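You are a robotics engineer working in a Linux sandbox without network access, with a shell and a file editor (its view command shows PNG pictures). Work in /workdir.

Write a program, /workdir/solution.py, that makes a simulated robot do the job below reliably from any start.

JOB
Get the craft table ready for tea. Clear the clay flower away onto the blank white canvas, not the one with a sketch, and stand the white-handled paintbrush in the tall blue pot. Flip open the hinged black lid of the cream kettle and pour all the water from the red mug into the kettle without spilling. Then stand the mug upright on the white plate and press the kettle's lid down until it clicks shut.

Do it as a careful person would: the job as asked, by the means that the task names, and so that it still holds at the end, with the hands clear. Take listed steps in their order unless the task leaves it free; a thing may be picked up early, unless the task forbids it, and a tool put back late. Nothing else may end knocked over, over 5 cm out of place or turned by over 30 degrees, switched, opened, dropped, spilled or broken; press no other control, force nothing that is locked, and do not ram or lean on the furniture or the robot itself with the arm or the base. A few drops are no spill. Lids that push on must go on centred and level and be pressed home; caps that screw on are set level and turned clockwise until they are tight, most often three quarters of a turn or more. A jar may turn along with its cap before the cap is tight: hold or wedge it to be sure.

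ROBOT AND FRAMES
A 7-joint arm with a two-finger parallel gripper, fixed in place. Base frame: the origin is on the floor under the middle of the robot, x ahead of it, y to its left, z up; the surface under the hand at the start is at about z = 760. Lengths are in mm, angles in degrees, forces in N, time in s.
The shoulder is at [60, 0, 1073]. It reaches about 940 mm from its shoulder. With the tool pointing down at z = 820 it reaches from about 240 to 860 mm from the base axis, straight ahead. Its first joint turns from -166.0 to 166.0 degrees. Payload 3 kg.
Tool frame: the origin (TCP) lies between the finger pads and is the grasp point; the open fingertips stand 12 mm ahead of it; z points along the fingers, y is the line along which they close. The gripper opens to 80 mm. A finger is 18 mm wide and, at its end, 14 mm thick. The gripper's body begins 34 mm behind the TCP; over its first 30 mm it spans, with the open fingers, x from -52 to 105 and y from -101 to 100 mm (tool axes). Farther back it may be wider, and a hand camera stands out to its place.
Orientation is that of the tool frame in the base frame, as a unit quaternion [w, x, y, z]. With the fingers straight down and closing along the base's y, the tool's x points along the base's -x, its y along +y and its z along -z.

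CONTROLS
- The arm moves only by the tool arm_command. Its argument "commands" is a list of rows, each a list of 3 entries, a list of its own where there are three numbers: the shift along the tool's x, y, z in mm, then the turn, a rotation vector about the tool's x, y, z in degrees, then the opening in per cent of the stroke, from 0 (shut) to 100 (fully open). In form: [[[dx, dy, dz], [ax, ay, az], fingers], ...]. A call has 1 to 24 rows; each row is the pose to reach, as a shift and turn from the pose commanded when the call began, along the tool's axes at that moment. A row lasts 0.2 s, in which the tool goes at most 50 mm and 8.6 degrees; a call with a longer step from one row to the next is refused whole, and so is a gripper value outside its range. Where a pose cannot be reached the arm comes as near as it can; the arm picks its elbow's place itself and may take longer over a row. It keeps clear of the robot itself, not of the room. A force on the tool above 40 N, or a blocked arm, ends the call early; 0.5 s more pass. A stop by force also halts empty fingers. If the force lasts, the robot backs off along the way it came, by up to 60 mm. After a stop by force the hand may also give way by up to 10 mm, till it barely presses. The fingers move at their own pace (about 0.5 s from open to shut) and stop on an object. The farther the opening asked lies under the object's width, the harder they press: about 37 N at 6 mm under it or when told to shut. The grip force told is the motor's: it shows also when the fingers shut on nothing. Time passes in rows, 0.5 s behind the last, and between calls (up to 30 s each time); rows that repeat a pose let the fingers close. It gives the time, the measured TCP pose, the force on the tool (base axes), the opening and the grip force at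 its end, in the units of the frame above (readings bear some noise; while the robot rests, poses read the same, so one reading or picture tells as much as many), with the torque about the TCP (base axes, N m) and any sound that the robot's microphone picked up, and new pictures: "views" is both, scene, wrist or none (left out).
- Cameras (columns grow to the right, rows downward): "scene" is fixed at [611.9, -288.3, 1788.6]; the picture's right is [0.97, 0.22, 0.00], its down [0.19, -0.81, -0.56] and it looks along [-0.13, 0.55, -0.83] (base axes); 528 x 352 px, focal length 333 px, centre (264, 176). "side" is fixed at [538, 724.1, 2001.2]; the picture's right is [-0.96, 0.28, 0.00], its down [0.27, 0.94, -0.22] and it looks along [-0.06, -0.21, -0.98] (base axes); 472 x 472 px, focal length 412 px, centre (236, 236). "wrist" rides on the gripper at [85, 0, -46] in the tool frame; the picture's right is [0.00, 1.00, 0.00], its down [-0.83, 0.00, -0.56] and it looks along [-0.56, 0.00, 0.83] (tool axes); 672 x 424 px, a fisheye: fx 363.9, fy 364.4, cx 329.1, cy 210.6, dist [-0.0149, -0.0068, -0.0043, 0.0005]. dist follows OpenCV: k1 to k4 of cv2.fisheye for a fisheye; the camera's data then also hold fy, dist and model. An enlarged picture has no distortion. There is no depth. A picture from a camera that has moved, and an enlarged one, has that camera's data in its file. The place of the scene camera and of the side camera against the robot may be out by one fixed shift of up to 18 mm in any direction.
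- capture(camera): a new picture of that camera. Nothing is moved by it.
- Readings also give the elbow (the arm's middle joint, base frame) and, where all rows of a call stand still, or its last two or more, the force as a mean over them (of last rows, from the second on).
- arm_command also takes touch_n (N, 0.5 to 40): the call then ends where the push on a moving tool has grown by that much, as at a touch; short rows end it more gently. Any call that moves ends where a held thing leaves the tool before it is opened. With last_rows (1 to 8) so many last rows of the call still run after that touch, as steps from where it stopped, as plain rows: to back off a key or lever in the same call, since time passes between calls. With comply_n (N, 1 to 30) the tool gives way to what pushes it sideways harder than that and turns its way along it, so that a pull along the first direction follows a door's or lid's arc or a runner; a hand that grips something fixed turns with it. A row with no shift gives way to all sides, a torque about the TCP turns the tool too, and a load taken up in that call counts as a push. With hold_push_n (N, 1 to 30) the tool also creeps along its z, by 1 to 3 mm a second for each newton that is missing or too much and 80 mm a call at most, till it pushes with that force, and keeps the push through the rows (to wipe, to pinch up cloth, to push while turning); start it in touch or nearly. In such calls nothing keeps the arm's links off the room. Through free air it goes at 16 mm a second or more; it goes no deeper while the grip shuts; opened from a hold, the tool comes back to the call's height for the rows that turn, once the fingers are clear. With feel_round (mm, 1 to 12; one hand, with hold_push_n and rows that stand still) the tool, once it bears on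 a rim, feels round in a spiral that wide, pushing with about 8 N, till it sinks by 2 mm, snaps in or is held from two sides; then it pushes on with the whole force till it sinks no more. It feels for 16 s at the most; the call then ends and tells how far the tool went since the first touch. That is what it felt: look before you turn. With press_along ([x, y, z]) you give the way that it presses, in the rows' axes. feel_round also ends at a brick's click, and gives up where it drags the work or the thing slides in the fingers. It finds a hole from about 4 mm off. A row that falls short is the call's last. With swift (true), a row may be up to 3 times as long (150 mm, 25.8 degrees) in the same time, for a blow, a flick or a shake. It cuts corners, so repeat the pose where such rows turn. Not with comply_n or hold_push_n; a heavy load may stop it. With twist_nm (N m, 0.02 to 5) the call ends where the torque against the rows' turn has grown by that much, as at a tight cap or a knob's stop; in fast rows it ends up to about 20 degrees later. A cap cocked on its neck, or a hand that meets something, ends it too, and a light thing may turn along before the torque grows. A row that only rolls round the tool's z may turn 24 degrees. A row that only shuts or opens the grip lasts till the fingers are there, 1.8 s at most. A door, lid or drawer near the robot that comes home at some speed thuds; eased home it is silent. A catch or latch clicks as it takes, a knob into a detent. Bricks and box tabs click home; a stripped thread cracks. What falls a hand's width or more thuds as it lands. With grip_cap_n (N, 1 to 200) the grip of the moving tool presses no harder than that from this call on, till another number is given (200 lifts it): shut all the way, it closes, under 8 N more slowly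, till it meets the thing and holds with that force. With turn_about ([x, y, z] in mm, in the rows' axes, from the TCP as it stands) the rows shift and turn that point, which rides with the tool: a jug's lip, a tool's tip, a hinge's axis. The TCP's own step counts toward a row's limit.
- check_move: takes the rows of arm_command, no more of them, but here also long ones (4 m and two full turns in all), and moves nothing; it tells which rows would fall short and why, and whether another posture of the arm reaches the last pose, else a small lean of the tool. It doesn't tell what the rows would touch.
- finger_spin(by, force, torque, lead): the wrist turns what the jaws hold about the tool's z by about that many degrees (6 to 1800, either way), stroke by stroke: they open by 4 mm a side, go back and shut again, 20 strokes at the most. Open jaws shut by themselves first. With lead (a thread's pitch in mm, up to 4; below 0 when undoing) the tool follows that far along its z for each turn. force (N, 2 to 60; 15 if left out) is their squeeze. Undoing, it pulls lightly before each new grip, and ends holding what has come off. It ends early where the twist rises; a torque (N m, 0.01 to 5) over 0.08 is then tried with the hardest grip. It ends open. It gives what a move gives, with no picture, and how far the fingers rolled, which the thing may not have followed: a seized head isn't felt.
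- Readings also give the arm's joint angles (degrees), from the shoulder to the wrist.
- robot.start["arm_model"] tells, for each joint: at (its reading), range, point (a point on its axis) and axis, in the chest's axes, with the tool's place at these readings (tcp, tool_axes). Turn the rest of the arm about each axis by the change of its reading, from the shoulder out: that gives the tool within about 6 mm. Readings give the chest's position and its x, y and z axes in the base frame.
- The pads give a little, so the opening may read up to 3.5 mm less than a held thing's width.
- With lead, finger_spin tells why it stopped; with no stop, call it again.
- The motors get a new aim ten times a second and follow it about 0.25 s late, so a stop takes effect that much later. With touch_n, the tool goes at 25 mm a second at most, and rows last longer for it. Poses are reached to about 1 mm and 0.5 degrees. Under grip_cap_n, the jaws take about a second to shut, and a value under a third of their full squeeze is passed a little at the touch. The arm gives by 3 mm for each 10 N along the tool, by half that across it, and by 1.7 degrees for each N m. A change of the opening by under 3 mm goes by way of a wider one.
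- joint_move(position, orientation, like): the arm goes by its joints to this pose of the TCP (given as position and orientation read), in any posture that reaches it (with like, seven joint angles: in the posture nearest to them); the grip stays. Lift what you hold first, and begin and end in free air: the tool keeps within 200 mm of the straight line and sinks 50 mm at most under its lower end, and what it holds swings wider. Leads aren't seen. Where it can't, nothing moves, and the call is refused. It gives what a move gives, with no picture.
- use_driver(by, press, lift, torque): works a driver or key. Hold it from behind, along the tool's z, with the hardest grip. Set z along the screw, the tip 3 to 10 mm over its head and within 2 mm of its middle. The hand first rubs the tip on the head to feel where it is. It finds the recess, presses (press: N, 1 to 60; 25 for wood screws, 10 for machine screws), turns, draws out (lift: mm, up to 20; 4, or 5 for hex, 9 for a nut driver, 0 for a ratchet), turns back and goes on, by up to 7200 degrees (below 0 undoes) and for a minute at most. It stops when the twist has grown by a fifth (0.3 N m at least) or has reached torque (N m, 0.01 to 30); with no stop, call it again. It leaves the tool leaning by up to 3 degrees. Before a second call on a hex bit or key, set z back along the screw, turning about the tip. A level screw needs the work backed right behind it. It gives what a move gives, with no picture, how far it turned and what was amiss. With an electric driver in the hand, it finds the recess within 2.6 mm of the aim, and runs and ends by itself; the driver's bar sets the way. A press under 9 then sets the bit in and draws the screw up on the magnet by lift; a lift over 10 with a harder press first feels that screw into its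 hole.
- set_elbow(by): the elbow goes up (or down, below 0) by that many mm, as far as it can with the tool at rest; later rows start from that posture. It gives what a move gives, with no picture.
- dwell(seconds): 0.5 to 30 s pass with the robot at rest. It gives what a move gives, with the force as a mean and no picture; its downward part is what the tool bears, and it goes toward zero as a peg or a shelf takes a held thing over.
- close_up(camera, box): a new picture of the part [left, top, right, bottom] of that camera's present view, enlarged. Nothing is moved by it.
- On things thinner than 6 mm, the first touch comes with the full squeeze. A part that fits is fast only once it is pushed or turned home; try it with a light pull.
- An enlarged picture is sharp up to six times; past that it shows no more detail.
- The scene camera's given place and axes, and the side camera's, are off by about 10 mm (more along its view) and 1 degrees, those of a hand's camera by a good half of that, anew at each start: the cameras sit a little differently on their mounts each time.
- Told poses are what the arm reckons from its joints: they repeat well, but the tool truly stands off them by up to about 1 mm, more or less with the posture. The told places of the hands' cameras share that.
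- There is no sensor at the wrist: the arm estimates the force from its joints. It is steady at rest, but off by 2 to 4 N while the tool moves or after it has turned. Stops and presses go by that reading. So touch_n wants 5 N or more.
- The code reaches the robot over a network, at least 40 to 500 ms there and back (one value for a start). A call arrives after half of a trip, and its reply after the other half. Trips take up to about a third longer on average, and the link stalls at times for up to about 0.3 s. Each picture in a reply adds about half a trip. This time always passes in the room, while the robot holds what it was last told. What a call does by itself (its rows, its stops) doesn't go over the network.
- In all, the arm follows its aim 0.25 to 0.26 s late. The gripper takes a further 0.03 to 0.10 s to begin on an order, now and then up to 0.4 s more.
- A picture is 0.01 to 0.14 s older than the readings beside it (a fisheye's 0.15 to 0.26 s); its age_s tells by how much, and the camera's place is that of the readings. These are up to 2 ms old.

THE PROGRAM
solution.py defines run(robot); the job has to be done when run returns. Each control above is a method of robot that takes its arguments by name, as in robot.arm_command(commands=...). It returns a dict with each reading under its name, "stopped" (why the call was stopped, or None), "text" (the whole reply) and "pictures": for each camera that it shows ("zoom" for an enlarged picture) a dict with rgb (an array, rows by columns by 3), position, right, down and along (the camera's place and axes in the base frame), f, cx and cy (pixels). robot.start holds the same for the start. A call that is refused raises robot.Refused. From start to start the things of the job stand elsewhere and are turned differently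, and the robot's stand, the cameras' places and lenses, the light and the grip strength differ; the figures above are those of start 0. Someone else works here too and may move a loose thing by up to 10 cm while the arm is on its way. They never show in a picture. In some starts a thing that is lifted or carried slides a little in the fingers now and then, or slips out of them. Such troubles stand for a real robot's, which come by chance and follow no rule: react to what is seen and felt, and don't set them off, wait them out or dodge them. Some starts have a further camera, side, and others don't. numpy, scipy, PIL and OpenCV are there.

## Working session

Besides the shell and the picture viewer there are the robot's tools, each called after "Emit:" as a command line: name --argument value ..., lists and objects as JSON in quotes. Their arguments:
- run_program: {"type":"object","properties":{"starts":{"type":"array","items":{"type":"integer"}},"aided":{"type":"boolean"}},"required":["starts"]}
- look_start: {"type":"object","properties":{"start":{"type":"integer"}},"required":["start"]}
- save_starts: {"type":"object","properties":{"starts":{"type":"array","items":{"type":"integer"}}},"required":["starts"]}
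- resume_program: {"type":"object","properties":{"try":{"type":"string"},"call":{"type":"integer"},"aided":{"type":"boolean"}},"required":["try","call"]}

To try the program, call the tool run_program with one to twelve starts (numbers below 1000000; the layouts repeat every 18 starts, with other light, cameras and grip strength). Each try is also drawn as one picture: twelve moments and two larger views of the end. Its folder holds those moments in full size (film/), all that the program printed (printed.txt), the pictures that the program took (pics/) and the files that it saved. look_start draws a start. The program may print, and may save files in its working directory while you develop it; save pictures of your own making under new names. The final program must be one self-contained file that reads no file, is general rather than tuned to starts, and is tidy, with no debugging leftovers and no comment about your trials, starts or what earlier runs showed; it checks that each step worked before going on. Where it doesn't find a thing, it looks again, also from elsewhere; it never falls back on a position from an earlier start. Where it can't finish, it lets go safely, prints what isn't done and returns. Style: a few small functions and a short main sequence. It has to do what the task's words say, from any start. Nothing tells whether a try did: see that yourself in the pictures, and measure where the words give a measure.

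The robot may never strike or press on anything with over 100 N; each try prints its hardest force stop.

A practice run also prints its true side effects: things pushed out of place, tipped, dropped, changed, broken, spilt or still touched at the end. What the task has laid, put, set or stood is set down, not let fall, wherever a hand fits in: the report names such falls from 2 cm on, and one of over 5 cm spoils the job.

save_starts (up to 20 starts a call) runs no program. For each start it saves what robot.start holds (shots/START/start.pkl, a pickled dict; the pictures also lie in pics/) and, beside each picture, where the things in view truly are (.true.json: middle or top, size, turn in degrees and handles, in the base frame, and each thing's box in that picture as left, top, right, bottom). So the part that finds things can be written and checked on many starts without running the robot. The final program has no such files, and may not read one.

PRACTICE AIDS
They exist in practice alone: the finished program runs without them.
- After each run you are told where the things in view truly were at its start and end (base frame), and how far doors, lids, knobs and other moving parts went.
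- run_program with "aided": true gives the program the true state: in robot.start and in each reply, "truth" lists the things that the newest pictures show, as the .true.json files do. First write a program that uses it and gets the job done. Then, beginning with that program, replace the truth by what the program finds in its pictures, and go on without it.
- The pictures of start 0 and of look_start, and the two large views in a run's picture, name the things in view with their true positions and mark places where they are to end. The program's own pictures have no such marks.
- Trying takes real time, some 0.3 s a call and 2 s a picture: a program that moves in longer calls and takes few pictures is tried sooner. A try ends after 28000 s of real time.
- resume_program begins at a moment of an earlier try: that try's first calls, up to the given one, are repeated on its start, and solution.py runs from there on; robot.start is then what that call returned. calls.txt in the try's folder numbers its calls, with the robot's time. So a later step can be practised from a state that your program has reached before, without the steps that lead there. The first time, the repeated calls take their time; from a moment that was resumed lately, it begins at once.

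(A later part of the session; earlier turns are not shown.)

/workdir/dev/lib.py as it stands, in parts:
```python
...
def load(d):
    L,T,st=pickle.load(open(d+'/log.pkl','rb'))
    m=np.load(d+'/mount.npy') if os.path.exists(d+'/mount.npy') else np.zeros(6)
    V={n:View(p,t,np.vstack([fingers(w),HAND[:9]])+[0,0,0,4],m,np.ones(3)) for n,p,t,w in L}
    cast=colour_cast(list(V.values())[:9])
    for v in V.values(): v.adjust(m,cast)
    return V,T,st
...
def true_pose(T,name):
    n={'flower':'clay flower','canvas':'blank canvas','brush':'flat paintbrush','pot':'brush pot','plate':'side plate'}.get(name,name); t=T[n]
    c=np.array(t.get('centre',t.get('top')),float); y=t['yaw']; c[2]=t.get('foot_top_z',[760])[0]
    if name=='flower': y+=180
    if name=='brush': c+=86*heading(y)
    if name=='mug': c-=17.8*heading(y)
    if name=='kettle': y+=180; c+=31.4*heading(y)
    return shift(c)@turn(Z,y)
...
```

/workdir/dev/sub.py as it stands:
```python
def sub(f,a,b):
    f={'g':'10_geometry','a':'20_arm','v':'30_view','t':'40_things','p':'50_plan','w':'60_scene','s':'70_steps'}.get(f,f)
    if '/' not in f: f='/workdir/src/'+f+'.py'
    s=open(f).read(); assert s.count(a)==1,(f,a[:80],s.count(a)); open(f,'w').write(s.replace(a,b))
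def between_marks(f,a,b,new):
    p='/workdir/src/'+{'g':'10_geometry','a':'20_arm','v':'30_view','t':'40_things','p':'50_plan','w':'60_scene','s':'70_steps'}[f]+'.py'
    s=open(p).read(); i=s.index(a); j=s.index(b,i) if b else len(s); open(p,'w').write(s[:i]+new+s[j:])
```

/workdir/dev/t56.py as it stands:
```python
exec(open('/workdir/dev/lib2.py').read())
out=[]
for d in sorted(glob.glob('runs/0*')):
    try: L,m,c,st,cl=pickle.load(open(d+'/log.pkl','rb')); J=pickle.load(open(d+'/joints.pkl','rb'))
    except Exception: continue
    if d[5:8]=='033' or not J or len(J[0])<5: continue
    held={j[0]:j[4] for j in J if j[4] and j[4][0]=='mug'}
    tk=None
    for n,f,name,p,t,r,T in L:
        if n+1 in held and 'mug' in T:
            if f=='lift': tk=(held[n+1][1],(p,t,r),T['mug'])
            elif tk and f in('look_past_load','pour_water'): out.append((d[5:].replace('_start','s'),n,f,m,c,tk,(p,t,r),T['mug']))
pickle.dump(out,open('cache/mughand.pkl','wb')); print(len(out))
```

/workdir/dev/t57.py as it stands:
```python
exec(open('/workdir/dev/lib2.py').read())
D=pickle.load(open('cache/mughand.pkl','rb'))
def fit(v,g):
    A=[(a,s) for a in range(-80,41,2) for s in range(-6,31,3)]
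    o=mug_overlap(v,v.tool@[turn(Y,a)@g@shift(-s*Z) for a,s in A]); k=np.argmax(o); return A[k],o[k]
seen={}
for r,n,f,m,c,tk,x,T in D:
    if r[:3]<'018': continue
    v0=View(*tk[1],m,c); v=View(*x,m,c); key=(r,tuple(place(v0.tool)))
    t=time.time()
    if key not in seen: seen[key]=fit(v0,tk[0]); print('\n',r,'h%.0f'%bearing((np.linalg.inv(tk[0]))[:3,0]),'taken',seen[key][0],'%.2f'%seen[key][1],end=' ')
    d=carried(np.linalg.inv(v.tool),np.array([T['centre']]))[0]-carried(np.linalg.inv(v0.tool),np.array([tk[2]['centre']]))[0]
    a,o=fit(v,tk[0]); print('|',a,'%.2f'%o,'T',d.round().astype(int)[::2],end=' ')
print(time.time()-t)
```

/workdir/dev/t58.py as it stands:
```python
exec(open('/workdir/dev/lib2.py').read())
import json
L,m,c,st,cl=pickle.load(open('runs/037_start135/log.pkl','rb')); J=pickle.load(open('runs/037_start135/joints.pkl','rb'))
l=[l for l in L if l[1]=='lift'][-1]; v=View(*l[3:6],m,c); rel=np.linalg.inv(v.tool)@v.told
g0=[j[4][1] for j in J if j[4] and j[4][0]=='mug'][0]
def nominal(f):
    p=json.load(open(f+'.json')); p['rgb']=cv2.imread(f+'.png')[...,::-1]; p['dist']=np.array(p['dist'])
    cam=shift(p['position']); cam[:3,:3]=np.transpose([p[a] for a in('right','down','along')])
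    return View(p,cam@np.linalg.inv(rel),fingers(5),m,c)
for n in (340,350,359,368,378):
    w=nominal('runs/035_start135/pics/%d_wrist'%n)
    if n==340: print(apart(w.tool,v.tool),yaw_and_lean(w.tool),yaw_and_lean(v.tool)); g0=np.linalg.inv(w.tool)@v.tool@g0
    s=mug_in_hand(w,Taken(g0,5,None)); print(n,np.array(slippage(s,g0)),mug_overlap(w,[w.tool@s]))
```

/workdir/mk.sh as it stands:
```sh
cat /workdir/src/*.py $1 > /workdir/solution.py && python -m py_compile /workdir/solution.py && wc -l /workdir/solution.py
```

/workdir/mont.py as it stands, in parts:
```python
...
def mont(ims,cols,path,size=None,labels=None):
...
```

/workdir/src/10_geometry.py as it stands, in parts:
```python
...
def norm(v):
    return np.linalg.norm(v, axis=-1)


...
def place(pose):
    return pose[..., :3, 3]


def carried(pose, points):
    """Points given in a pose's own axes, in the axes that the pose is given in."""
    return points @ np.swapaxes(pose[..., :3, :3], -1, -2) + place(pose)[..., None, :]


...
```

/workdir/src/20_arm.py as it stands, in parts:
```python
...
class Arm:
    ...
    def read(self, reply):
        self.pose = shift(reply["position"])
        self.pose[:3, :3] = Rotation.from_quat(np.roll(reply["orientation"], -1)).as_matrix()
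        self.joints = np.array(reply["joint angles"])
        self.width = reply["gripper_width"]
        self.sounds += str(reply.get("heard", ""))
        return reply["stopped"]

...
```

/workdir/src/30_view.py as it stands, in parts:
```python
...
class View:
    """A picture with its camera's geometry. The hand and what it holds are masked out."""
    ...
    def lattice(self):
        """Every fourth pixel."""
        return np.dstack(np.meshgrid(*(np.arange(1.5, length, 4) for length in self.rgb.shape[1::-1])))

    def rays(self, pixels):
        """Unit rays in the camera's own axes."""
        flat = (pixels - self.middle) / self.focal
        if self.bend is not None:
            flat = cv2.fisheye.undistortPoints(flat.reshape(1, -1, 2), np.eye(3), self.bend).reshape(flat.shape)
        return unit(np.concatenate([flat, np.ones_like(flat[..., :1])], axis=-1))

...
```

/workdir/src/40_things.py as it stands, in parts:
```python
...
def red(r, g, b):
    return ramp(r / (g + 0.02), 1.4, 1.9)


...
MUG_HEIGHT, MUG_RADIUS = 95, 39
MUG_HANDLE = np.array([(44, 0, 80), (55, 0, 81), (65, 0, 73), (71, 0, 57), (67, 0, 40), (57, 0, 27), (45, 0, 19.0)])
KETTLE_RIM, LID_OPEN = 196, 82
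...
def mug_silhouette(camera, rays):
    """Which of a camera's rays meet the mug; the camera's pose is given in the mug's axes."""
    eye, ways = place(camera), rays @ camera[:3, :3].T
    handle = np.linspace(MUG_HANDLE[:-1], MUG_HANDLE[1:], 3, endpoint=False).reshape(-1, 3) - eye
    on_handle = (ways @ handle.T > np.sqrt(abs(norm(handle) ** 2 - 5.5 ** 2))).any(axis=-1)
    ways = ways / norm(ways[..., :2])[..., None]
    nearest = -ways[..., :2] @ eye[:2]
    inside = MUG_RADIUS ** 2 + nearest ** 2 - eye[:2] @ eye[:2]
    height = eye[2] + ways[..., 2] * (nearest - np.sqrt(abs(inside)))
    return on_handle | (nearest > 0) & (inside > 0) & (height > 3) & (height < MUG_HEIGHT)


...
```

Emit:
run_program --starts '[138,139,141,146,149,136]' --aided true

```text
start 138: the program ran to its end; ended at 479 s after 228 calls; force stops 0; side effects: none; picture: runs/041_start138/film.png
truly, at the start (base frame, mm): clay flower middle [699.0, 381.0, 789.0], turned -180.0 degrees; blank canvas middle [600.0, 29.0, 768.0], turned -90.0 degrees; flat paintbrush middle [536.0, 457.0, 772.0], turned 99.0 degrees; brush pot top [972.0, 76.0, 764.0], turned 7.0 degrees; kettle lid middle [313.0, 411.0, 959.0], turned to -0.0 degrees (shut 0.0, open 82.0); mug middle [399.0, 166.0, 807.0], turned -18.0 degrees; kettle middle [341.0, 417.0, 858.0], turned 13.0 degrees; side plate middle [436.0, 716.0, 770.0], turned -79.0 degrees; kettle switch middle [385.0, 328.0, 782.0], turned to -0.0 degrees (shut 0.0, open 14.0)
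truly, at the end (base frame, mm): clay flower middle [699.0, 381.0, 789.0], turned -180.0 degrees; blank canvas middle [600.0, 29.0, 768.0], turned -90.0 degrees; flat paintbrush middle [536.0, 457.0, 772.0], turned 99.0 degrees; brush pot top [972.0, 76.0, 764.0], turned 7.0 degrees; kettle lid middle [312.0, 411.0, 959.0], turned to -0.0 degrees (shut 0.0, open 82.0); mug middle [432.0, 697.0, 814.0], turned -107.0 degrees; kettle middle [340.0, 417.0, 858.0], turned 13.0 degrees; side plate middle [436.0, 716.0, 770.0], turned -79.0 degrees; water pot middle [643.0, 634.0, 800.0], turned -180.0 degrees; tea biscuit middle [674.0, 788.0, 792.0], turned 177.0 degrees; tea biscuit middle [681.0, 773.0, 790.0], turned 177.0 degrees; grape middle [691.0, 741.0, 785.0], turned -180.0 degrees; grape middle [704.0, 733.0, 799.0], turned -180.0 degrees; grape middle [717.0, 717.0, 807.0], turned -180.0 degrees; grape middle [725.0, 742.0, 822.0], turned -180.0 degrees; grape middle [714.0, 749.0, 806.0], turned -180.0 degrees
truly, parts that move: kettle lid turns from 0 (shut) to 82 (open) degrees: -0 at the start, -0 to 82 on the way, -0 at the end; kettle switch turns from 0 (shut) to 14 (open) degrees: -0 at the start, -0 to -0 on the way, 0 at the end; silver bottle flip lid turns from 0 (shut) to 150 (open) degrees: -0 at the start, -0 to -0 on the way, -0 at the end; dryer switch turns from -10 (shut) to 10 (open) degrees: -10 at the start, -10 to -10 on the way, -10 at the end; dryer heat dial turns from -50 (shut) to 50 (open) degrees: -50 at the start, -50 to -50 on the way, -50 at the end

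start 139: the program ran to its end; ended at 412 s after 228 calls; force stops 0; side effects: none; picture: runs/041_start139/film.png
truly, at the start (base frame, mm): clay flower middle [700.0, 331.0, 789.0], turned 180.0 degrees; blank canvas middle [607.0, -2.0, 768.0], turned -102.0 degrees; flat paintbrush middle [584.0, 256.0, 772.0], turned -7.0 degrees; brush pot top [942.0, 60.0, 764.0], turned 148.0 degrees; kettle lid middle [378.0, 426.0, 959.0], turned to -0.0 degrees (shut 0.0, open 82.0); mug middle [304.0, 163.0, 807.0], turned 100.0 degrees; kettle middle [405.0, 421.0, 858.0], turned -9.0 degrees; side plate middle [317.0, 821.0, 770.0], turned 91.0 degrees; kettle switch middle [414.0, 322.0, 782.0], turned to -0.0 degrees (shut 0.0, open 14.0)
truly, at the end (base frame, mm): clay flower middle [700.0, 331.0, 789.0], turned 180.0 degrees; blank canvas middle [607.0, -2.0, 768.0], turned -102.0 degrees; flat paintbrush middle [584.0, 256.0, 772.0], turned -7.0 degrees; brush pot top [942.0, 60.0, 764.0], turned 148.0 degrees; kettle lid middle [375.0, 427.0, 959.0], turned to -0.0 degrees (shut 0.0, open 82.0); mug middle [330.0, 819.0, 814.0], turned 2.0 degrees; kettle middle [403.0, 423.0, 858.0], turned -6.0 degrees; side plate middle [317.0, 821.0, 770.0], turned 91.0 degrees
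truly, parts that move: kettle lid turns from 0 (shut) to 82 (open) degrees: -0 at the start, -0 to 82 on the way, -0 at the end; kettle switch turns from 0 (shut) to 14 (open) degrees: -0 at the start, -0 to -0 on the way, 0 at the end; silver bottle flip lid turns from 0 (shut) to 150 (open) degrees: -0 at the start, -0 to -0 on the way, -0 at the end; dryer switch turns from -10 (shut) to 10 (open) degrees: -10 at the start, -10 to -10 on the way, -10 at the end; ivory bottle flip lid turns from 0 (shut) to 150 (open) degrees: -0 at the start, -0 to -0 on the way, -0 at the end; dryer heat dial turns from -50 (shut) to 50 (open) degrees: -50 at the start, -50 to -50 on the way, -50 at the end; stone taupe bottle flip lid turns from 0 (shut) to 150 (open) degrees: -0 at the start, -0 to -0 on the way, -0 at the end; raw sienna bottle flip lid turns from 0 (shut) to 150 (open) degrees: 0 at the start, 0 to 0 on the way, 0 at the end
Setback while trying to pour the water from the red mug into the kettle: what is held has shifted in the fingers

start 141: the program ran to its end; ended at 477 s after 228 calls; force stops 0; side effects: none; picture: runs/041_start141/film.png
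truly, at the start (base frame, mm): clay flower middle [750.0, 381.0, 789.0], turned 180.0 degrees; blank canvas middle [654.0, 52.0, 768.0], turned 104.0 degrees; flat paintbrush middle [645.0, 345.0, 772.0], turned 108.0 degrees; brush pot top [962.0, 35.0, 764.0], turned 164.0 degrees; kettle lid middle [380.0, 437.0, 959.0], turned to -0.0 degrees (shut 0.0, open 82.0); mug middle [465.0, 113.0, 807.0], turned -63.0 degrees; kettle middle [352.0, 443.0, 858.0], turned 169.0 degrees; side plate middle [349.0, 790.0, 770.0], turned 133.0 degrees
truly, at the end (base frame, mm): clay flower middle [750.0, 381.0, 789.0], turned 180.0 degrees; blank canvas middle [654.0, 52.0, 768.0], turned 104.0 degrees; flat paintbrush middle [645.0, 345.0, 772.0], turned 108.0 degrees; brush pot top [962.0, 35.0, 764.0], turned 164.0 degrees; kettle lid middle [381.0, 437.0, 959.0], turned to -0.0 degrees (shut 0.0, open 82.0); mug middle [348.0, 761.0, 814.0], turned -74.0 degrees; kettle middle [354.0, 443.0, 858.0], turned 168.0 degrees; side plate middle [349.0, 790.0, 770.0], turned 133.0 degrees; kettle switch middle [351.0, 542.0, 782.0], turned to 0.0 degrees (shut 0.0, open 14.0)
truly, parts that move: kettle lid turns from 0 (shut) to 82 (open) degrees: -0 at the start, -0 to 82 on the way, -0 at the end; kettle switch turns from 0 (shut) to 14 (open) degrees: -0 at the start, -0 to -0 on the way, 0 at the end; dryer switch turns from -10 (shut) to 10 (open) degrees: -10 at the start, -10 to -10 on the way, -10 at the end; silver bottle flip lid turns from 0 (shut) to 150 (open) degrees: -0 at the start, -0 to -0 on the way, -0 at the end; dryer heat dial turns from -50 (shut) to 50 (open) degrees: -50 at the start, -50 to -50 on the way, -50 at the end

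start 146: the program ran to its end; ended at 412 s after 228 calls; force stops 0; side effects: none; picture: runs/041_start146/film.png
truly, at the start (base frame, mm): clay flower middle [749.0, 381.0, 789.0], turned -180.0 degrees; blank canvas middle [725.0, 30.0, 768.0], turned -102.0 degrees; flat paintbrush middle [611.0, 362.0, 772.0], turned 51.0 degrees; brush pot top [890.0, 74.0, 764.0], turned 48.0 degrees; kettle lid middle [393.0, 418.0, 959.0], turned to -0.0 degrees (shut 0.0, open 82.0); mug middle [480.0, 183.0, 807.0], turned -106.0 degrees; kettle middle [393.0, 446.0, 858.0], turned 93.0 degrees; side plate middle [474.0, 725.0, 770.0], turned -63.0 degrees
truly, at the end (base frame, mm): clay flower middle [749.0, 381.0, 789.0], turned -180.0 degrees; blank canvas middle [725.0, 30.0, 768.0], turned -102.0 degrees; flat paintbrush middle [611.0, 362.0, 772.0], turned 51.0 degrees; brush pot top [890.0, 74.0, 764.0], turned 48.0 degrees; kettle lid middle [397.0, 415.0, 959.0], turned to -0.0 degrees (shut 0.0, open 82.0); mug middle [468.0, 707.0, 814.0], turned -88.0 degrees; kettle middle [394.0, 443.0, 858.0], turned 96.0 degrees; side plate middle [474.0, 725.0, 770.0], turned -63.0 degrees; kettle switch middle [488.0, 477.0, 782.0], turned to 0.0 degrees (shut 0.0, open 14.0); water pot middle [693.0, 634.0, 800.0], turned -180.0 degrees; tea biscuit middle [724.0, 788.0, 792.0], turned 177.0 degrees; tea biscuit middle [731.0, 773.0, 790.0], turned 177.0 degrees; grape middle [741.0, 741.0, 785.0], turned -180.0 degrees; grape middle [754.0, 733.0, 799.0], turned -180.0 degrees; grape middle [775.0, 742.0, 822.0], turned -180.0 degrees; grape middle [767.0, 717.0, 807.0], turned -180.0 degrees
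truly, parts that move: kettle lid turns from 0 (shut) to 82 (open) degrees: -0 at the start, -0 to 81.8 on the way, -0 at the end; kettle switch turns from 0 (shut) to 14 (open) degrees: -0 at the start, -0 to -0 on the way, 0 at the end; dryer switch turns from -10 (shut) to 10 (open) degrees: -10 at the start, -10 to -10 on the way, -10 at the end; silver bottle flip lid turns from 0 (shut) to 150 (open) degrees: -0 at the start, -0 to -0 on the way, -0 at the end; dryer heat dial turns from -50 (shut) to 50 (open) degrees: -50 at the start, -50 to -50 on the way, -50 at the end
Setback while trying to pour the water from the red mug into the kettle: what is held has shifted in the fingers

start 149: the program ran to its end; ended at 424 s after 231 calls; force stops 0; side effects: none; picture: runs/041_start149/film.png
truly, at the start (base frame, mm): clay flower middle [699.0, 331.0, 789.0], turned -180.0 degrees; blank canvas middle [683.0, -5.0, 768.0], turned 6.0 degrees; flat paintbrush middle [555.0, 203.0, 772.0], turned 62.0 degrees; brush pot top [967.0, 34.0, 764.0], turned 115.0 degrees; kettle lid middle [343.0, 424.0, 959.0], turned to -0.0 degrees (shut 0.0, open 82.0); mug middle [379.0, 83.0, 807.0], turned -173.0 degrees; kettle middle [315.0, 418.0, 858.0], turned -168.0 degrees; side plate middle [320.0, 779.0, 770.0], turned -46.0 degrees
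truly, at the end (base frame, mm): clay flower middle [699.0, 331.0, 789.0], turned -180.0 degrees; blank canvas middle [683.0, -5.0, 768.0], turned 6.0 degrees; flat paintbrush middle [555.0, 203.0, 772.0], turned 62.0 degrees; brush pot top [967.0, 34.0, 764.0], turned 115.0 degrees; kettle lid middle [340.0, 423.0, 959.0], turned to -0.0 degrees (shut 0.0, open 82.0); mug middle [309.0, 785.0, 814.0], turned 152.0 degrees; kettle middle [313.0, 418.0, 858.0], turned -170.0 degrees; side plate middle [320.0, 779.0, 770.0], turned -46.0 degrees; kettle switch middle [272.0, 509.0, 782.0], turned to 0.0 degrees (shut 0.0, open 14.0)
truly, parts that move: kettle lid turns from 0 (shut) to 82 (open) degrees: -0 at the start, -0 to 81.8 on the way, -0 at the end; kettle switch turns from 0 (shut) to 14 (open) degrees: -0 at the start, -0 to -0 on the way, 0 at the end; silver bottle flip lid turns from 0 (shut) to 150 (open) degrees: -0 at the start, -0 to -0 on the way, -0 at the end; dryer switch turns from -10 (shut) to 10 (open) degrees: -10 at the start, -10 to -10 on the way, -10 at the end; ivory bottle flip lid turns from 0 (shut) to 150 (open) degrees: -0 at the start, -0 to -0 on the way, -0 at the end; dryer heat dial turns from -50 (shut) to 50 (open) degrees: -50 at the start, -50 to -50 on the way, -50 at the end; left table drawer slides from 0 (shut) to 330 (open) mm: 0 at the start, 0 to 0 on the way, 0 at the end
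Setback while trying to pour the water from the red mug into the kettle: what is held has shifted in the fingers

start 136: the program ran to its end; ended at 442 s after 228 calls; force stops 0; side effects: none; picture: runs/041_start136/film.png
truly, at the start (base frame, mm): clay flower middle [699.0, 231.0, 789.0], turned 180.0 degrees; blank canvas middle [704.0, -94.0, 768.0], turned 7.0 degrees; flat paintbrush middle [569.0, 147.0, 772.0], turned 142.0 degrees; brush pot top [966.0, -21.0, 764.0], turned -172.0 degrees; kettle lid middle [317.0, 185.0, 959.0], turned to -0.0 degrees (shut 0.0, open 82.0); mug middle [462.0, -25.0, 807.0], turned 33.0 degrees; kettle middle [296.0, 203.0, 858.0], turned 141.0 degrees; side plate middle [305.0, 569.0, 770.0], turned 171.0 degrees; red paint dish middle [450.0, -180.0, 773.0], turned 180.0 degrees
truly, at the end (base frame, mm): clay flower middle [699.0, 231.0, 789.0], turned 180.0 degrees; blank canvas middle [704.0, -94.0, 768.0], turned 7.0 degrees; flat paintbrush middle [569.0, 147.0, 772.0], turned 142.0 degrees; brush pot top [966.0, -21.0, 764.0], turned -172.0 degrees; kettle lid middle [319.0, 184.0, 959.0], turned to -0.0 degrees (shut 0.0, open 82.0); mug middle [324.0, 569.0, 814.0], turned -2.0 degrees; kettle middle [297.0, 201.0, 858.0], turned 143.0 degrees; side plate middle [305.0, 569.0, 770.0], turned 171.0 degrees; kettle switch middle [336.0, 293.0, 782.0], turned to 0.0 degrees (shut 0.0, open 14.0)
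truly, parts that move: kettle lid turns from 0 (shut) to 82 (open) degrees: -0 at the start, -0 to 82 on the way, -0 at the end; kettle switch turns from 0 (shut) to 14 (open) degrees: -0 at the start, -0 to -0 on the way, 0 at the end; silver bottle flip lid turns from 0 (shut) to 150 (open) degrees: -0 at the start, -0 to -0 on the way, -0 at the end; ivory bottle flip lid turns from 0 (shut) to 150 (open) degrees: -0 at the start, -0 to -0 on the way, -0 at the end; stone taupe bottle flip lid turns from 0 (shut) to 150 (open) degrees: -0 at the start, -0 to -0 on the way, -0 at the end; dryer switch turns from -10 (shut) to 10 (open) degrees: -10 at the start, -10 to -10 on the way, -10 at the end; dryer heat dial turns from -50 (shut) to 50 (open) degrees: -50 at the start, -50 to -50 on the way, -50 at the end
```

```bash
cd /workdir; for d in runs/041_*; do echo $d; awk '/===== open_lid/{f=1} /===== stand_mug/{f=0} f' $d/notes.txt | grep -v "match \|take_mug n\|look_round\|=====\|put_on n\|pick_up n" | cut -c1-110; done
```

```text
runs/041_start136
[132 248s] overlap 0.90
[137 258s]    arm {'grip_cap_n': 200} z 833.5 w 6.4 F [0.9, 0.6, 0.1]  
[140 261s]    INHAND mug [24.3 24.6 16.4] tilt 2 z 864.0 w 6.4
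[141 265s] mug grip err(1.4,-0.1,2|2.1)
[143 266s] mug in hand turned 4; tilt est 4 true 1
[144 269s] plan kettle pour_water n 144 1.2s pref 4.2 effort 7.2 twist 93 lean -84 sw - [ 365.  182. 1126.]
[149 283s] mug in hand turned 6; tilt est 6 true 1
[158 308s] mug in hand turned 4; tilt est 110 true 114
[167 334s] mug in hand turned 4; tilt est 4 true 1
[172 346s]    arm {'touch_n': 6} z 839.7 w 6.4 F [0.2, -0.2, -2.1] stopped in row 16: touch 
runs/041_start138
[132 264s] overlap 0.92
[137 275s]    arm {'grip_cap_n': 200} z 834.0 w 6.3 F [-0.8, 1.1, -0.4]  
[140 279s]    INHAND mug [25.6 30.1 16.3] tilt 2 z 863.0 w 6.1
[141 283s] mug grip err(2.6,-2.5,1|2.0)
[143 284s] mug in hand turned 6; tilt est 6 true 2
[144 287s] plan kettle pour_water n 144 1.2s pref 4.2 effort 0.6 twist 70 lean -84 sw - [ 345.  412. 1125.]
[149 300s] mug in hand turned 6; tilt est 6 true 2
[153 314s]    INHAND mug [24.3 30.1 20. ] tilt 68 z 1116.0 w 5.9
[158 327s] mug in hand turned 14; tilt est 100 true 104
[164 353s]    INHAND mug [23.5 29.9 23. ] tilt 3 z 1181.0 w 5.5
[167 357s] mug in hand turned 14; tilt est 0 true 3
[172 370s]    arm {'touch_n': 6} z 843.8 w 5.5 F [0.1, 0.1, -1.2] stopped in row 14: touch 
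runs/041_start139
[131 226s] overlap 0.92
[136 235s]    arm {'grip_cap_n': 200} z 834.1 w 5.6 F [-0.1, 1.4, -0.2]  
[139 238s]    INHAND mug [  8.8 -52.9  29.1] tilt 3 z 860.0 w 5.6
[140 241s] mug grip err(4.1,1.3,5|-3.2)
[142 242s] mug in hand turned 8; tilt est 8 true 3
[142 242s] SETBACK what is held has shifted in the fingers
[143 245s] plan kettle pour_water n 144 1.2s pref 4.2 effort 1.4 twist 50 lean -92 sw - [ 335.  405. 1123.]
[149 259s] mug in hand turned 10; tilt est 2 true 4
[158 284s] mug in hand turned 8; tilt est 114 true 118
[167 309s] mug in hand turned 10; tilt est 2 true 4
[172 320s]    arm {'touch_n': 6} z 845.9 w 5.4 F [0.4, -0.6, -0.8] stopped in row 14: touch 
[173 321s]    TRUTH mug [331.0, 823.0, 815.0] 3.0 -> [330.0, 819.0, 814.0] 2.0 tilt 0 
runs/041_start141
[132 264s] overlap 0.92
[135 272s]    arm {'touch_n': 6} z 832.8 w 34.4 F [1.4, -1.0, 1.4] stopped in row 17: touch 
[137 275s]    arm {'grip_cap_n': 200} z 834.9 w 6.2 F [1.3, -0.8, 2.0]  
[140 279s]    INHAND mug [27.7 36.1 17.1] tilt 2 z 861.0 w 6.0
[141 283s] mug grip err(-2.0,-3.4,4|3.8)
[143 284s] mug in hand turned 2; tilt est 2 true 2
[144 287s] plan kettle pour_water n 144 1.2s pref 4.2 effort 0.0 twist 84 lean -84 sw - [ 428.  448. 1125.]
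[149 300s] mug in hand turned 2; tilt est 2 true 2
[150 304s]    INHAND mug [28.8 34.6 19.4] tilt 4 z 1135.0 w 5.7
[153 314s]    INHAND mug [26.9 35.8 23.5] tilt 65 z 1117.0 w 5.5
[158 327s] mug in hand turned 10; tilt est 104 true 104
[165 355s]    INHAND mug [25.9 34.6 25.8] tilt 5 z 992.0 w 5.0
[167 356s] mug in hand turned 16; tilt est 6 true 5
[172 369s]    arm {'touch_n': 6} z 847.6 w 5.0 F [1.9, -0.3, -2.4] stopped in row 15: touch 
[173 370s]    TRUTH mug [347.0, 757.0, 815.0] -75.0 -> [348.0, 761.0, 814.0] -74.0 tilt 0 
runs/041_start146
[131 225s] overlap 0.91
[134 232s]    arm {'touch_n': 6} z 832.9 w 33.5 F [0.7, -0.8, 3.8] stopped in row 17: touch 
[136 234s]    arm {'grip_cap_n': 200} z 834.6 w 6.2 F [1.0, -1.2, 2.8]  
[139 237s]    INHAND mug [ 28.6 -34.7  17.6] tilt 4 z 860.0 w 5.9
[140 241s] mug grip err(2.7,-3.4,7|-1.7)
[142 242s] mug in hand turned 8; tilt est 8 true 4
[142 242s] SETBACK what is held has shifted in the fingers
[143 244s] plan kettle pour_water n 144 1.1s pref 4.2 effort 0.0 twist 86 lean -92 sw - [ 378.  369. 1126.]
[149 259s] mug in hand turned 8; tilt est 0 true 7
[154 276s]    INHAND mug [ 26.5 -36.1  17.4] tilt 100 z 1142.0 w 5.9
[158 284s] mug in hand turned 8; tilt est 114 true 119
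[161 294s]    INHAND mug [ 27.7 -35.3  19.5] tilt 5 z 1134.0 w 5.9
[167 310s] mug in hand turned 8; tilt est 0 true 5
[172 321s]    arm {'touch_n': 6} z 843.4 w 5.6 F [0.5, 1.2, -0.1] stopped in row 13: touch 
runs/041_start149
[134 235s] overlap 0.93
[139 244s]    TRUTH mug [379.0, 83.0, 807.0] -173.0 -> [381.0, 87.0, 808.0] -177.0 tilt 1 
[139 244s]    arm {'grip_cap_n': 200} z 833.6 w 6.1 F [-0.1, -0.8, -0.9]  
[142 247s]    INHAND mug [13.4 52.  22.9] tilt 2 z 863.0 w 6.0
[143 250s] mug grip err(-3.5,-4.2,6|2.3)
[144 252s]    INHAND mug [14.1 52.8 25.4] tilt 3 z 964.0 w 6.0
[145 252s] mug in hand turned 8; tilt est 8 true 3
[145 252s] SETBACK what is held has shifted in the fingers
[146 254s] plan kettle pour_water n 144 1.1s pref 4.2 effort 0.1 twist 91 lean -91 sw - [ 385.  444. 1123.]
[152 268s] mug in hand turned 10; tilt est 2 true 2
[156 281s]    INHAND mug [14.7 52.1 28.1] tilt 75 z 1108.0 w 5.3
[161 293s] mug in hand turned 10; tilt est 112 true 114
[170 321s] mug in hand turned 10; tilt est 2 true 2
[175 332s]    arm {'touch_n': 6} z 843.5 w 5.3 F [1.9, 0.6, -3.4] stopped in row 15: touch 
```

```bash
cd /workdir && export OMP_NUM_THREADS=1 OPENBLAS_NUM_THREADS=1; python dev/t56.py; cat > dev/t59.py <<'E'
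exec(open('/workdir/dev/lib2.py').read())
D=pickle.load(open('cache/mughand.pkl','rb'))
print(D[-1][5][2]); print(D[-1][-1])
ims=[];lab=[];seen=set()
for r,n,f,m,c,tk,x,T in D:
    if r[:3]!='041' or r in seen: continue
    seen.add(r); v=View(*tk[1],m,c)
    px=np.dstack(np.meshgrid(np.arange(672.),np.arange(424.))); s=mug_silhouette(np.linalg.inv(v.tool@tk[0])@v.pose,v.rays(px))
    im=v.rgb.copy(); im[cv2.Canny(np.uint8(s)*255,50,100)>0]=(0,255,0); ims.append(im); lab.append(r)
for d in sorted(glob.glob('runs/041*'))[1:4]: ims.append(cv2.imread(d+'/mug_end.png')[...,::-1].copy()); lab.append(d[-3:])
mont(ims,3,'/workdir/v/a.png',(480,303),lab)
E
python dev/t59.py
```

```text
150
{'name': 'mug', 'centre': [381.0, 87.0, 808.0], 'size': [116.0, 78.0, 95.0], 'yaw': -177.0, 'tilt': 1, 'foot_top_z': [760.0, 856.0], 'handles': [[328.0, 84.0, 815.0]]}
{'name': 'mug', 'centre': [117.0, 822.0, 1000.0], 'size': [116.0, 78.0, 95.0], 'yaw': 151.0, 'tilt': 2, 'foot_top_z': [951.0, 1050.0], 'handles': [[70.0, 849.0, 1006.0]]}
```

View /workdir/v/a.png

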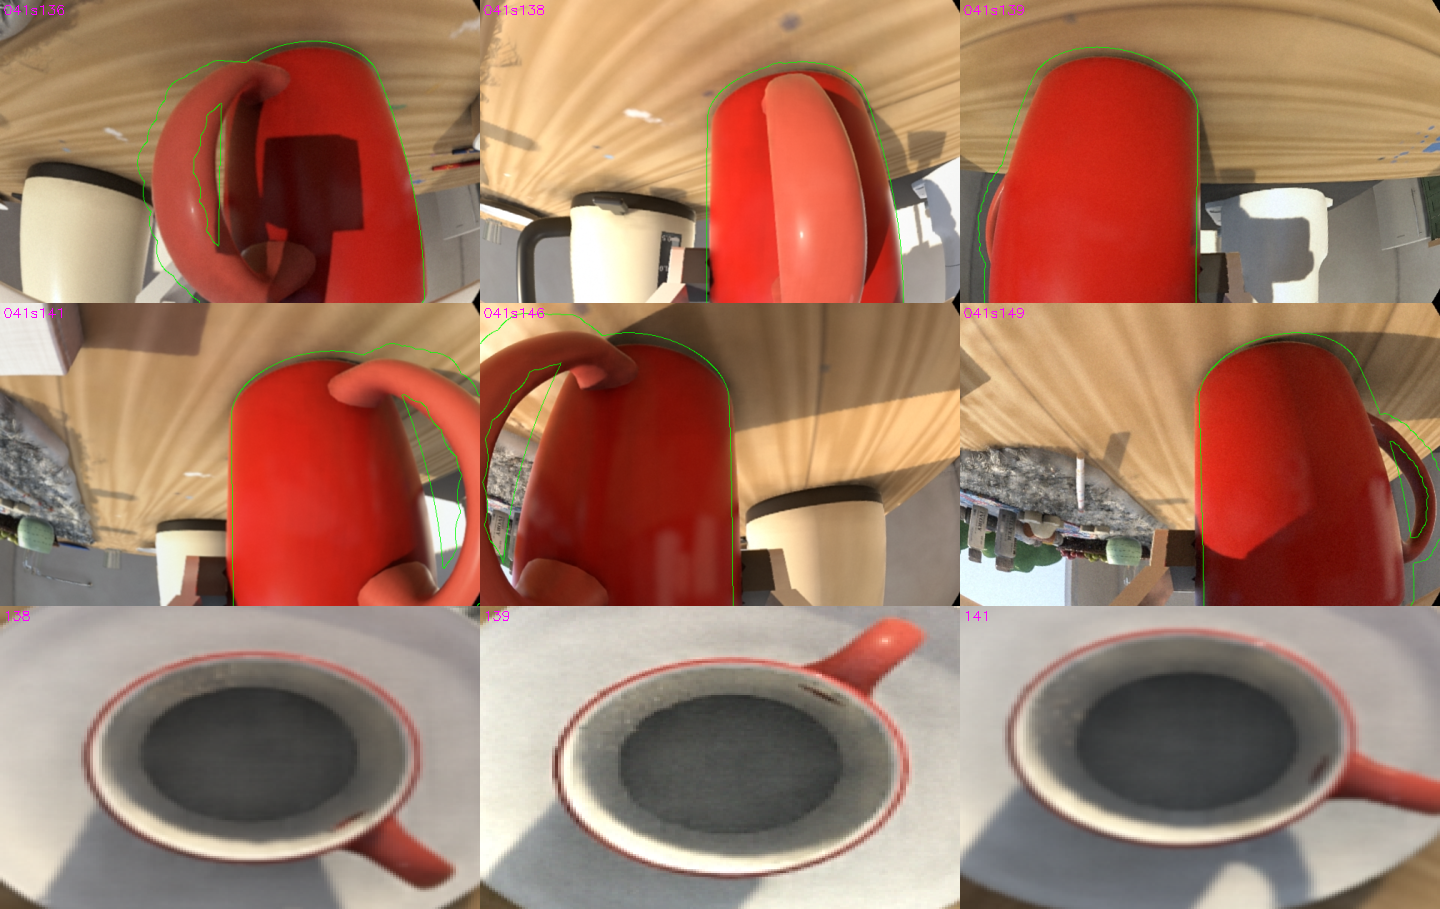

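```bash
cd /workdir && export OMP_NUM_THREADS=1 OPENBLAS_NUM_THREADS=1; cat > dev/t60.py <<'E'
exec(open('/workdir/dev/lib2.py').read())
from scipy.optimize import minimize
D=pickle.load(open('cache/mughand.pkl','rb'))
S={}
for r,n,f,m,c,tk,x,T in D:
    k=(r,tuple(place(tk[1][1])))
    if k in S: continue
    v=View(*tk[1],m,c); rays=v.rays(v.lattice()); S[k]=(np.linalg.inv(v.tool@tk[0])@v.pose,rays[::2,::2],cv2.resize(red(*cv2.split(v.layers)[:3]),rays.shape[1::-1])[::2,::2],tk[0],np.linalg.inv(true_pose({'mug':tk[2]},'mug'))@v.pose)
def sil(camera,rays,p):
    R,b,hr,hx,hz=p
    eye, ways = place(camera), rays @ camera[:3, :3].T
    handle = np.linspace(MUG_HANDLE[:-1], MUG_HANDLE[1:], 3, endpoint=False).reshape(-1, 3)+(hx,0,hz) - eye
    on_handle = (ways @ handle.T > np.sqrt(abs(norm(handle) ** 2 - hr ** 2))).any(axis=-1)
    ways = ways / norm(ways[..., :2])[..., None]
    nearest = -ways[..., :2] @ eye[:2]
    inside = R ** 2 + nearest ** 2 - eye[:2] @ eye[:2]
    height = eye[2] + ways[..., 2] * (nearest - np.sqrt(abs(inside)))
    return on_handle | (nearest > 0) & (inside > 0) & (height > b) & (height < MUG_HEIGHT)
for w in (0,4):
    def f(p): return -np.mean([(lambda s:x[2][s].sum()/np.maximum(x[2],s).sum())(sil(x[w],x[1],p)) for x in S.values()])
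    p0=np.array([39,3,5.5,0,0.]); r=minimize(f,p0,method='Nelder-Mead',options=dict(maxfev=250,initial_simplex=p0+np.r_[np.zeros((1,5)),np.diag([-1,4,-1,-2,2])]))
    print(len(S),f(p0),r.x,r.fun)
print(np.array([carried(x[3],np.array([[0,0,77.]]))[0] for x in S.values()])[:,:2].T.round())
E
python dev/t60.py
```

```text
50 -0.9079244 [38.03  5.72  5.28 -1.55  2.24] -0.9312223196029663
50 -0.93882996 [38.51  4.8   5.41  0.29  1.23] -0.950145423412323
[[  3.   2.  -1.   2.   0.   2.   2.   2.   1.  -1.   2.   2.  -0.   1.  -1.   2.   2.   2.   2.   2.   2.   1.   2.   1.   1.   2.   3.   2.   2.   2.   2.   2.   2.   2.   2.   2.   1.   2.   2.
    2.   2.   2.   1.   2.  -2.  -1.  -0.  -1.  -1.  -1.]
 [ 35. -38. -37. -36.  37.  37.  37.  38.  36. -37. -35. -38. -36.  36. -37.  36. -35.  36.  35. -37.  36.  35.  36. -37. -37. -35.  36.  37. -37.  38.  37.  36.  37.  36. -37. -38.  37.  37.  37.
   38. -37. -38.  36.  36.  36.  36. -37.  38. -38.  39.]]
```

```bash
cd /workdir && export OMP_NUM_THREADS=1 OPENBLAS_NUM_THREADS=1; python - <<'E'
exec(open('dev/sub.py').read())
sub('t','[(44, 0, 80), (55, 0, 81), (65, 0, 73), (71, 0, 57), (67, 0, 40), (57, 0, 27), (45, 0, 19.0)]','[(43, 0, 82), (54, 0, 83), (64, 0, 75), (70, 0, 59), (66, 0, 42), (56, 0, 29), (44, 0, 21.0)]')
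sub('t','inside = MUG_RADIUS ** 2 +','inside = (MUG_RADIUS - 1) ** 2 +')
sub('t','(height > 3)','(height > 6)')
E
sed -i "s/if r\[:3\]<'018'/if r[:3]<'034'/" dev/t57.py; python dev/t57.py | tr -d ',' | sed 's/ 0\.[0-9]* T//g'; python dev/t58.py
```

```text
 034s110 h0 taken (-2 0) 0.92 | (-2 3) [1 3] | (-4 0) [0 2] 
 034s110 h-0 taken (0 0) 0.92 | (0 3) [1 2] 
 034s91 h0 taken (-2 0) 0.93 | (-4 0) [1 1] | (-2 3) [1 2] | (-4 0) [0 2] 
 034s92 h-1 taken (2 0) 0.93 | (-6 3) [-1  8] | (-4 6) [0 8] | (-8 3) [-1  8] | (-4 6) [0 8] 
 034s95 h80 taken (-2 0) 0.91 | (-2 3) [2 4] | (-6 0) [-1  4] 
 034s95 h80 taken (-2 0) 0.94 | (-2 0) [0 3] 
 037s135 h-0 taken (2 0) 0.95 | (2 0) [0 1] | (2 0) [1 1] | (0 0) [1 1] | (2 0) [1 1] 
 037s96 h-60 taken (-4 0) 0.89 | (-2 0) [1 0] | (-4 0) [0 1] | (-4 0) [0 1] | (-4 0) [0 1] 
 038s129 h40 taken (0 0) 0.93 | (0 12) [ 7 11] 
 038s129 h40 taken (0 0) 0.93 | (-2 3) [1 1] | (-2 3) [1 1] | (-2 3) [0 2] | (-4 3) [0 2] 
 038s133 h100 taken (-2 0) 0.96 | (-4 15) [ 9 17] 
 038s133 h100 taken (-2 0) 0.96 | (-2 3) [2 2] | (-4 3) [1 2] | (-2 3) [1 1] | (-4 3) [2 1] 
 038s135 h0 taken (2 0) 0.94 | (0 18) [ 8 19] 
 038s135 h-0 taken (2 0) 0.94 | (0 0) [0 2] | (0 0) [1 3] | (-2 3) [1 4] | (-6 0) [1 5] 
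 038s136 h-40 taken (0 0) 0.91 | (0 15) [ 8 15] 
 038s136 h-40 taken (0 0) 0.91 | (0 0) [1 0] | (0 0) [1 0] | (-2 0) [1 1] | (0 0) [0 1] 
 041s136 h-40 taken (-2 3) 0.92 | (-2 3) [0 0] | (-2 0) [0 0] | (-2 3) [1 1] | (-2 0) [0 0] 
 041s138 h-20 taken (-2 0) 0.95 | (-6 3) [0 2] | (-4 3) [0 0] | (-12 0) [-2  6] | (-12 0) [-2  8] 
 041s139 h-100 taken (-4 3) 0.97 | (-6 6) [0 3] | (-8 6) [1 4] | (-8 6) [0 4] | (-8 6) [1 4] 
 041s141 h-0 taken (2 0) 0.89 | (0 0) [0 1] | (2 3) [0 1] | (-8 6) [-2  7] | (-14 6) [-2 10] 
 041s146 h0 taken (-2 -3) 0.90 | (-6 0) [2 3] | (-6 0) [1 2] | (-6 0) [-1  2] | (-6 3) [1 5] 
 041s149 h79 taken (-6 3) 0.89 | (-6 3) [1 3] | (-8 6) [1 4] | (-6 6) [2 6] | (-8 6) [1 5] 1.3573594093322754
(np.float64(0.9687427781267934), np.float64(0.0)) (np.float64(-258.0128912767878), np.float64(30.078187572786806)) (np.float64(-258.58481310606805), np.float64(29.952707291425046))
340 [0.   1.64] [np.float32(0.9332921)]
350 [24.  0.] [np.float32(0.90141535)]
359 [24.  0.] [np.float32(0.898063)]
368 [21.    1.64] [np.float32(0.9057555)]
378 [27.    9.93] [np.float32(0.7772992)]
```

```bash
cd /workdir && sh mk.sh && awk 'length>120' solution.py; grep -n -i "truth\|pickle\|note(" solution.py; md5sum solution.py
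```

```text
1392 /workdir/solution.py
071ebdcdd4e6ce9f9b3e5e3a2e2e12fd  solution.py
```

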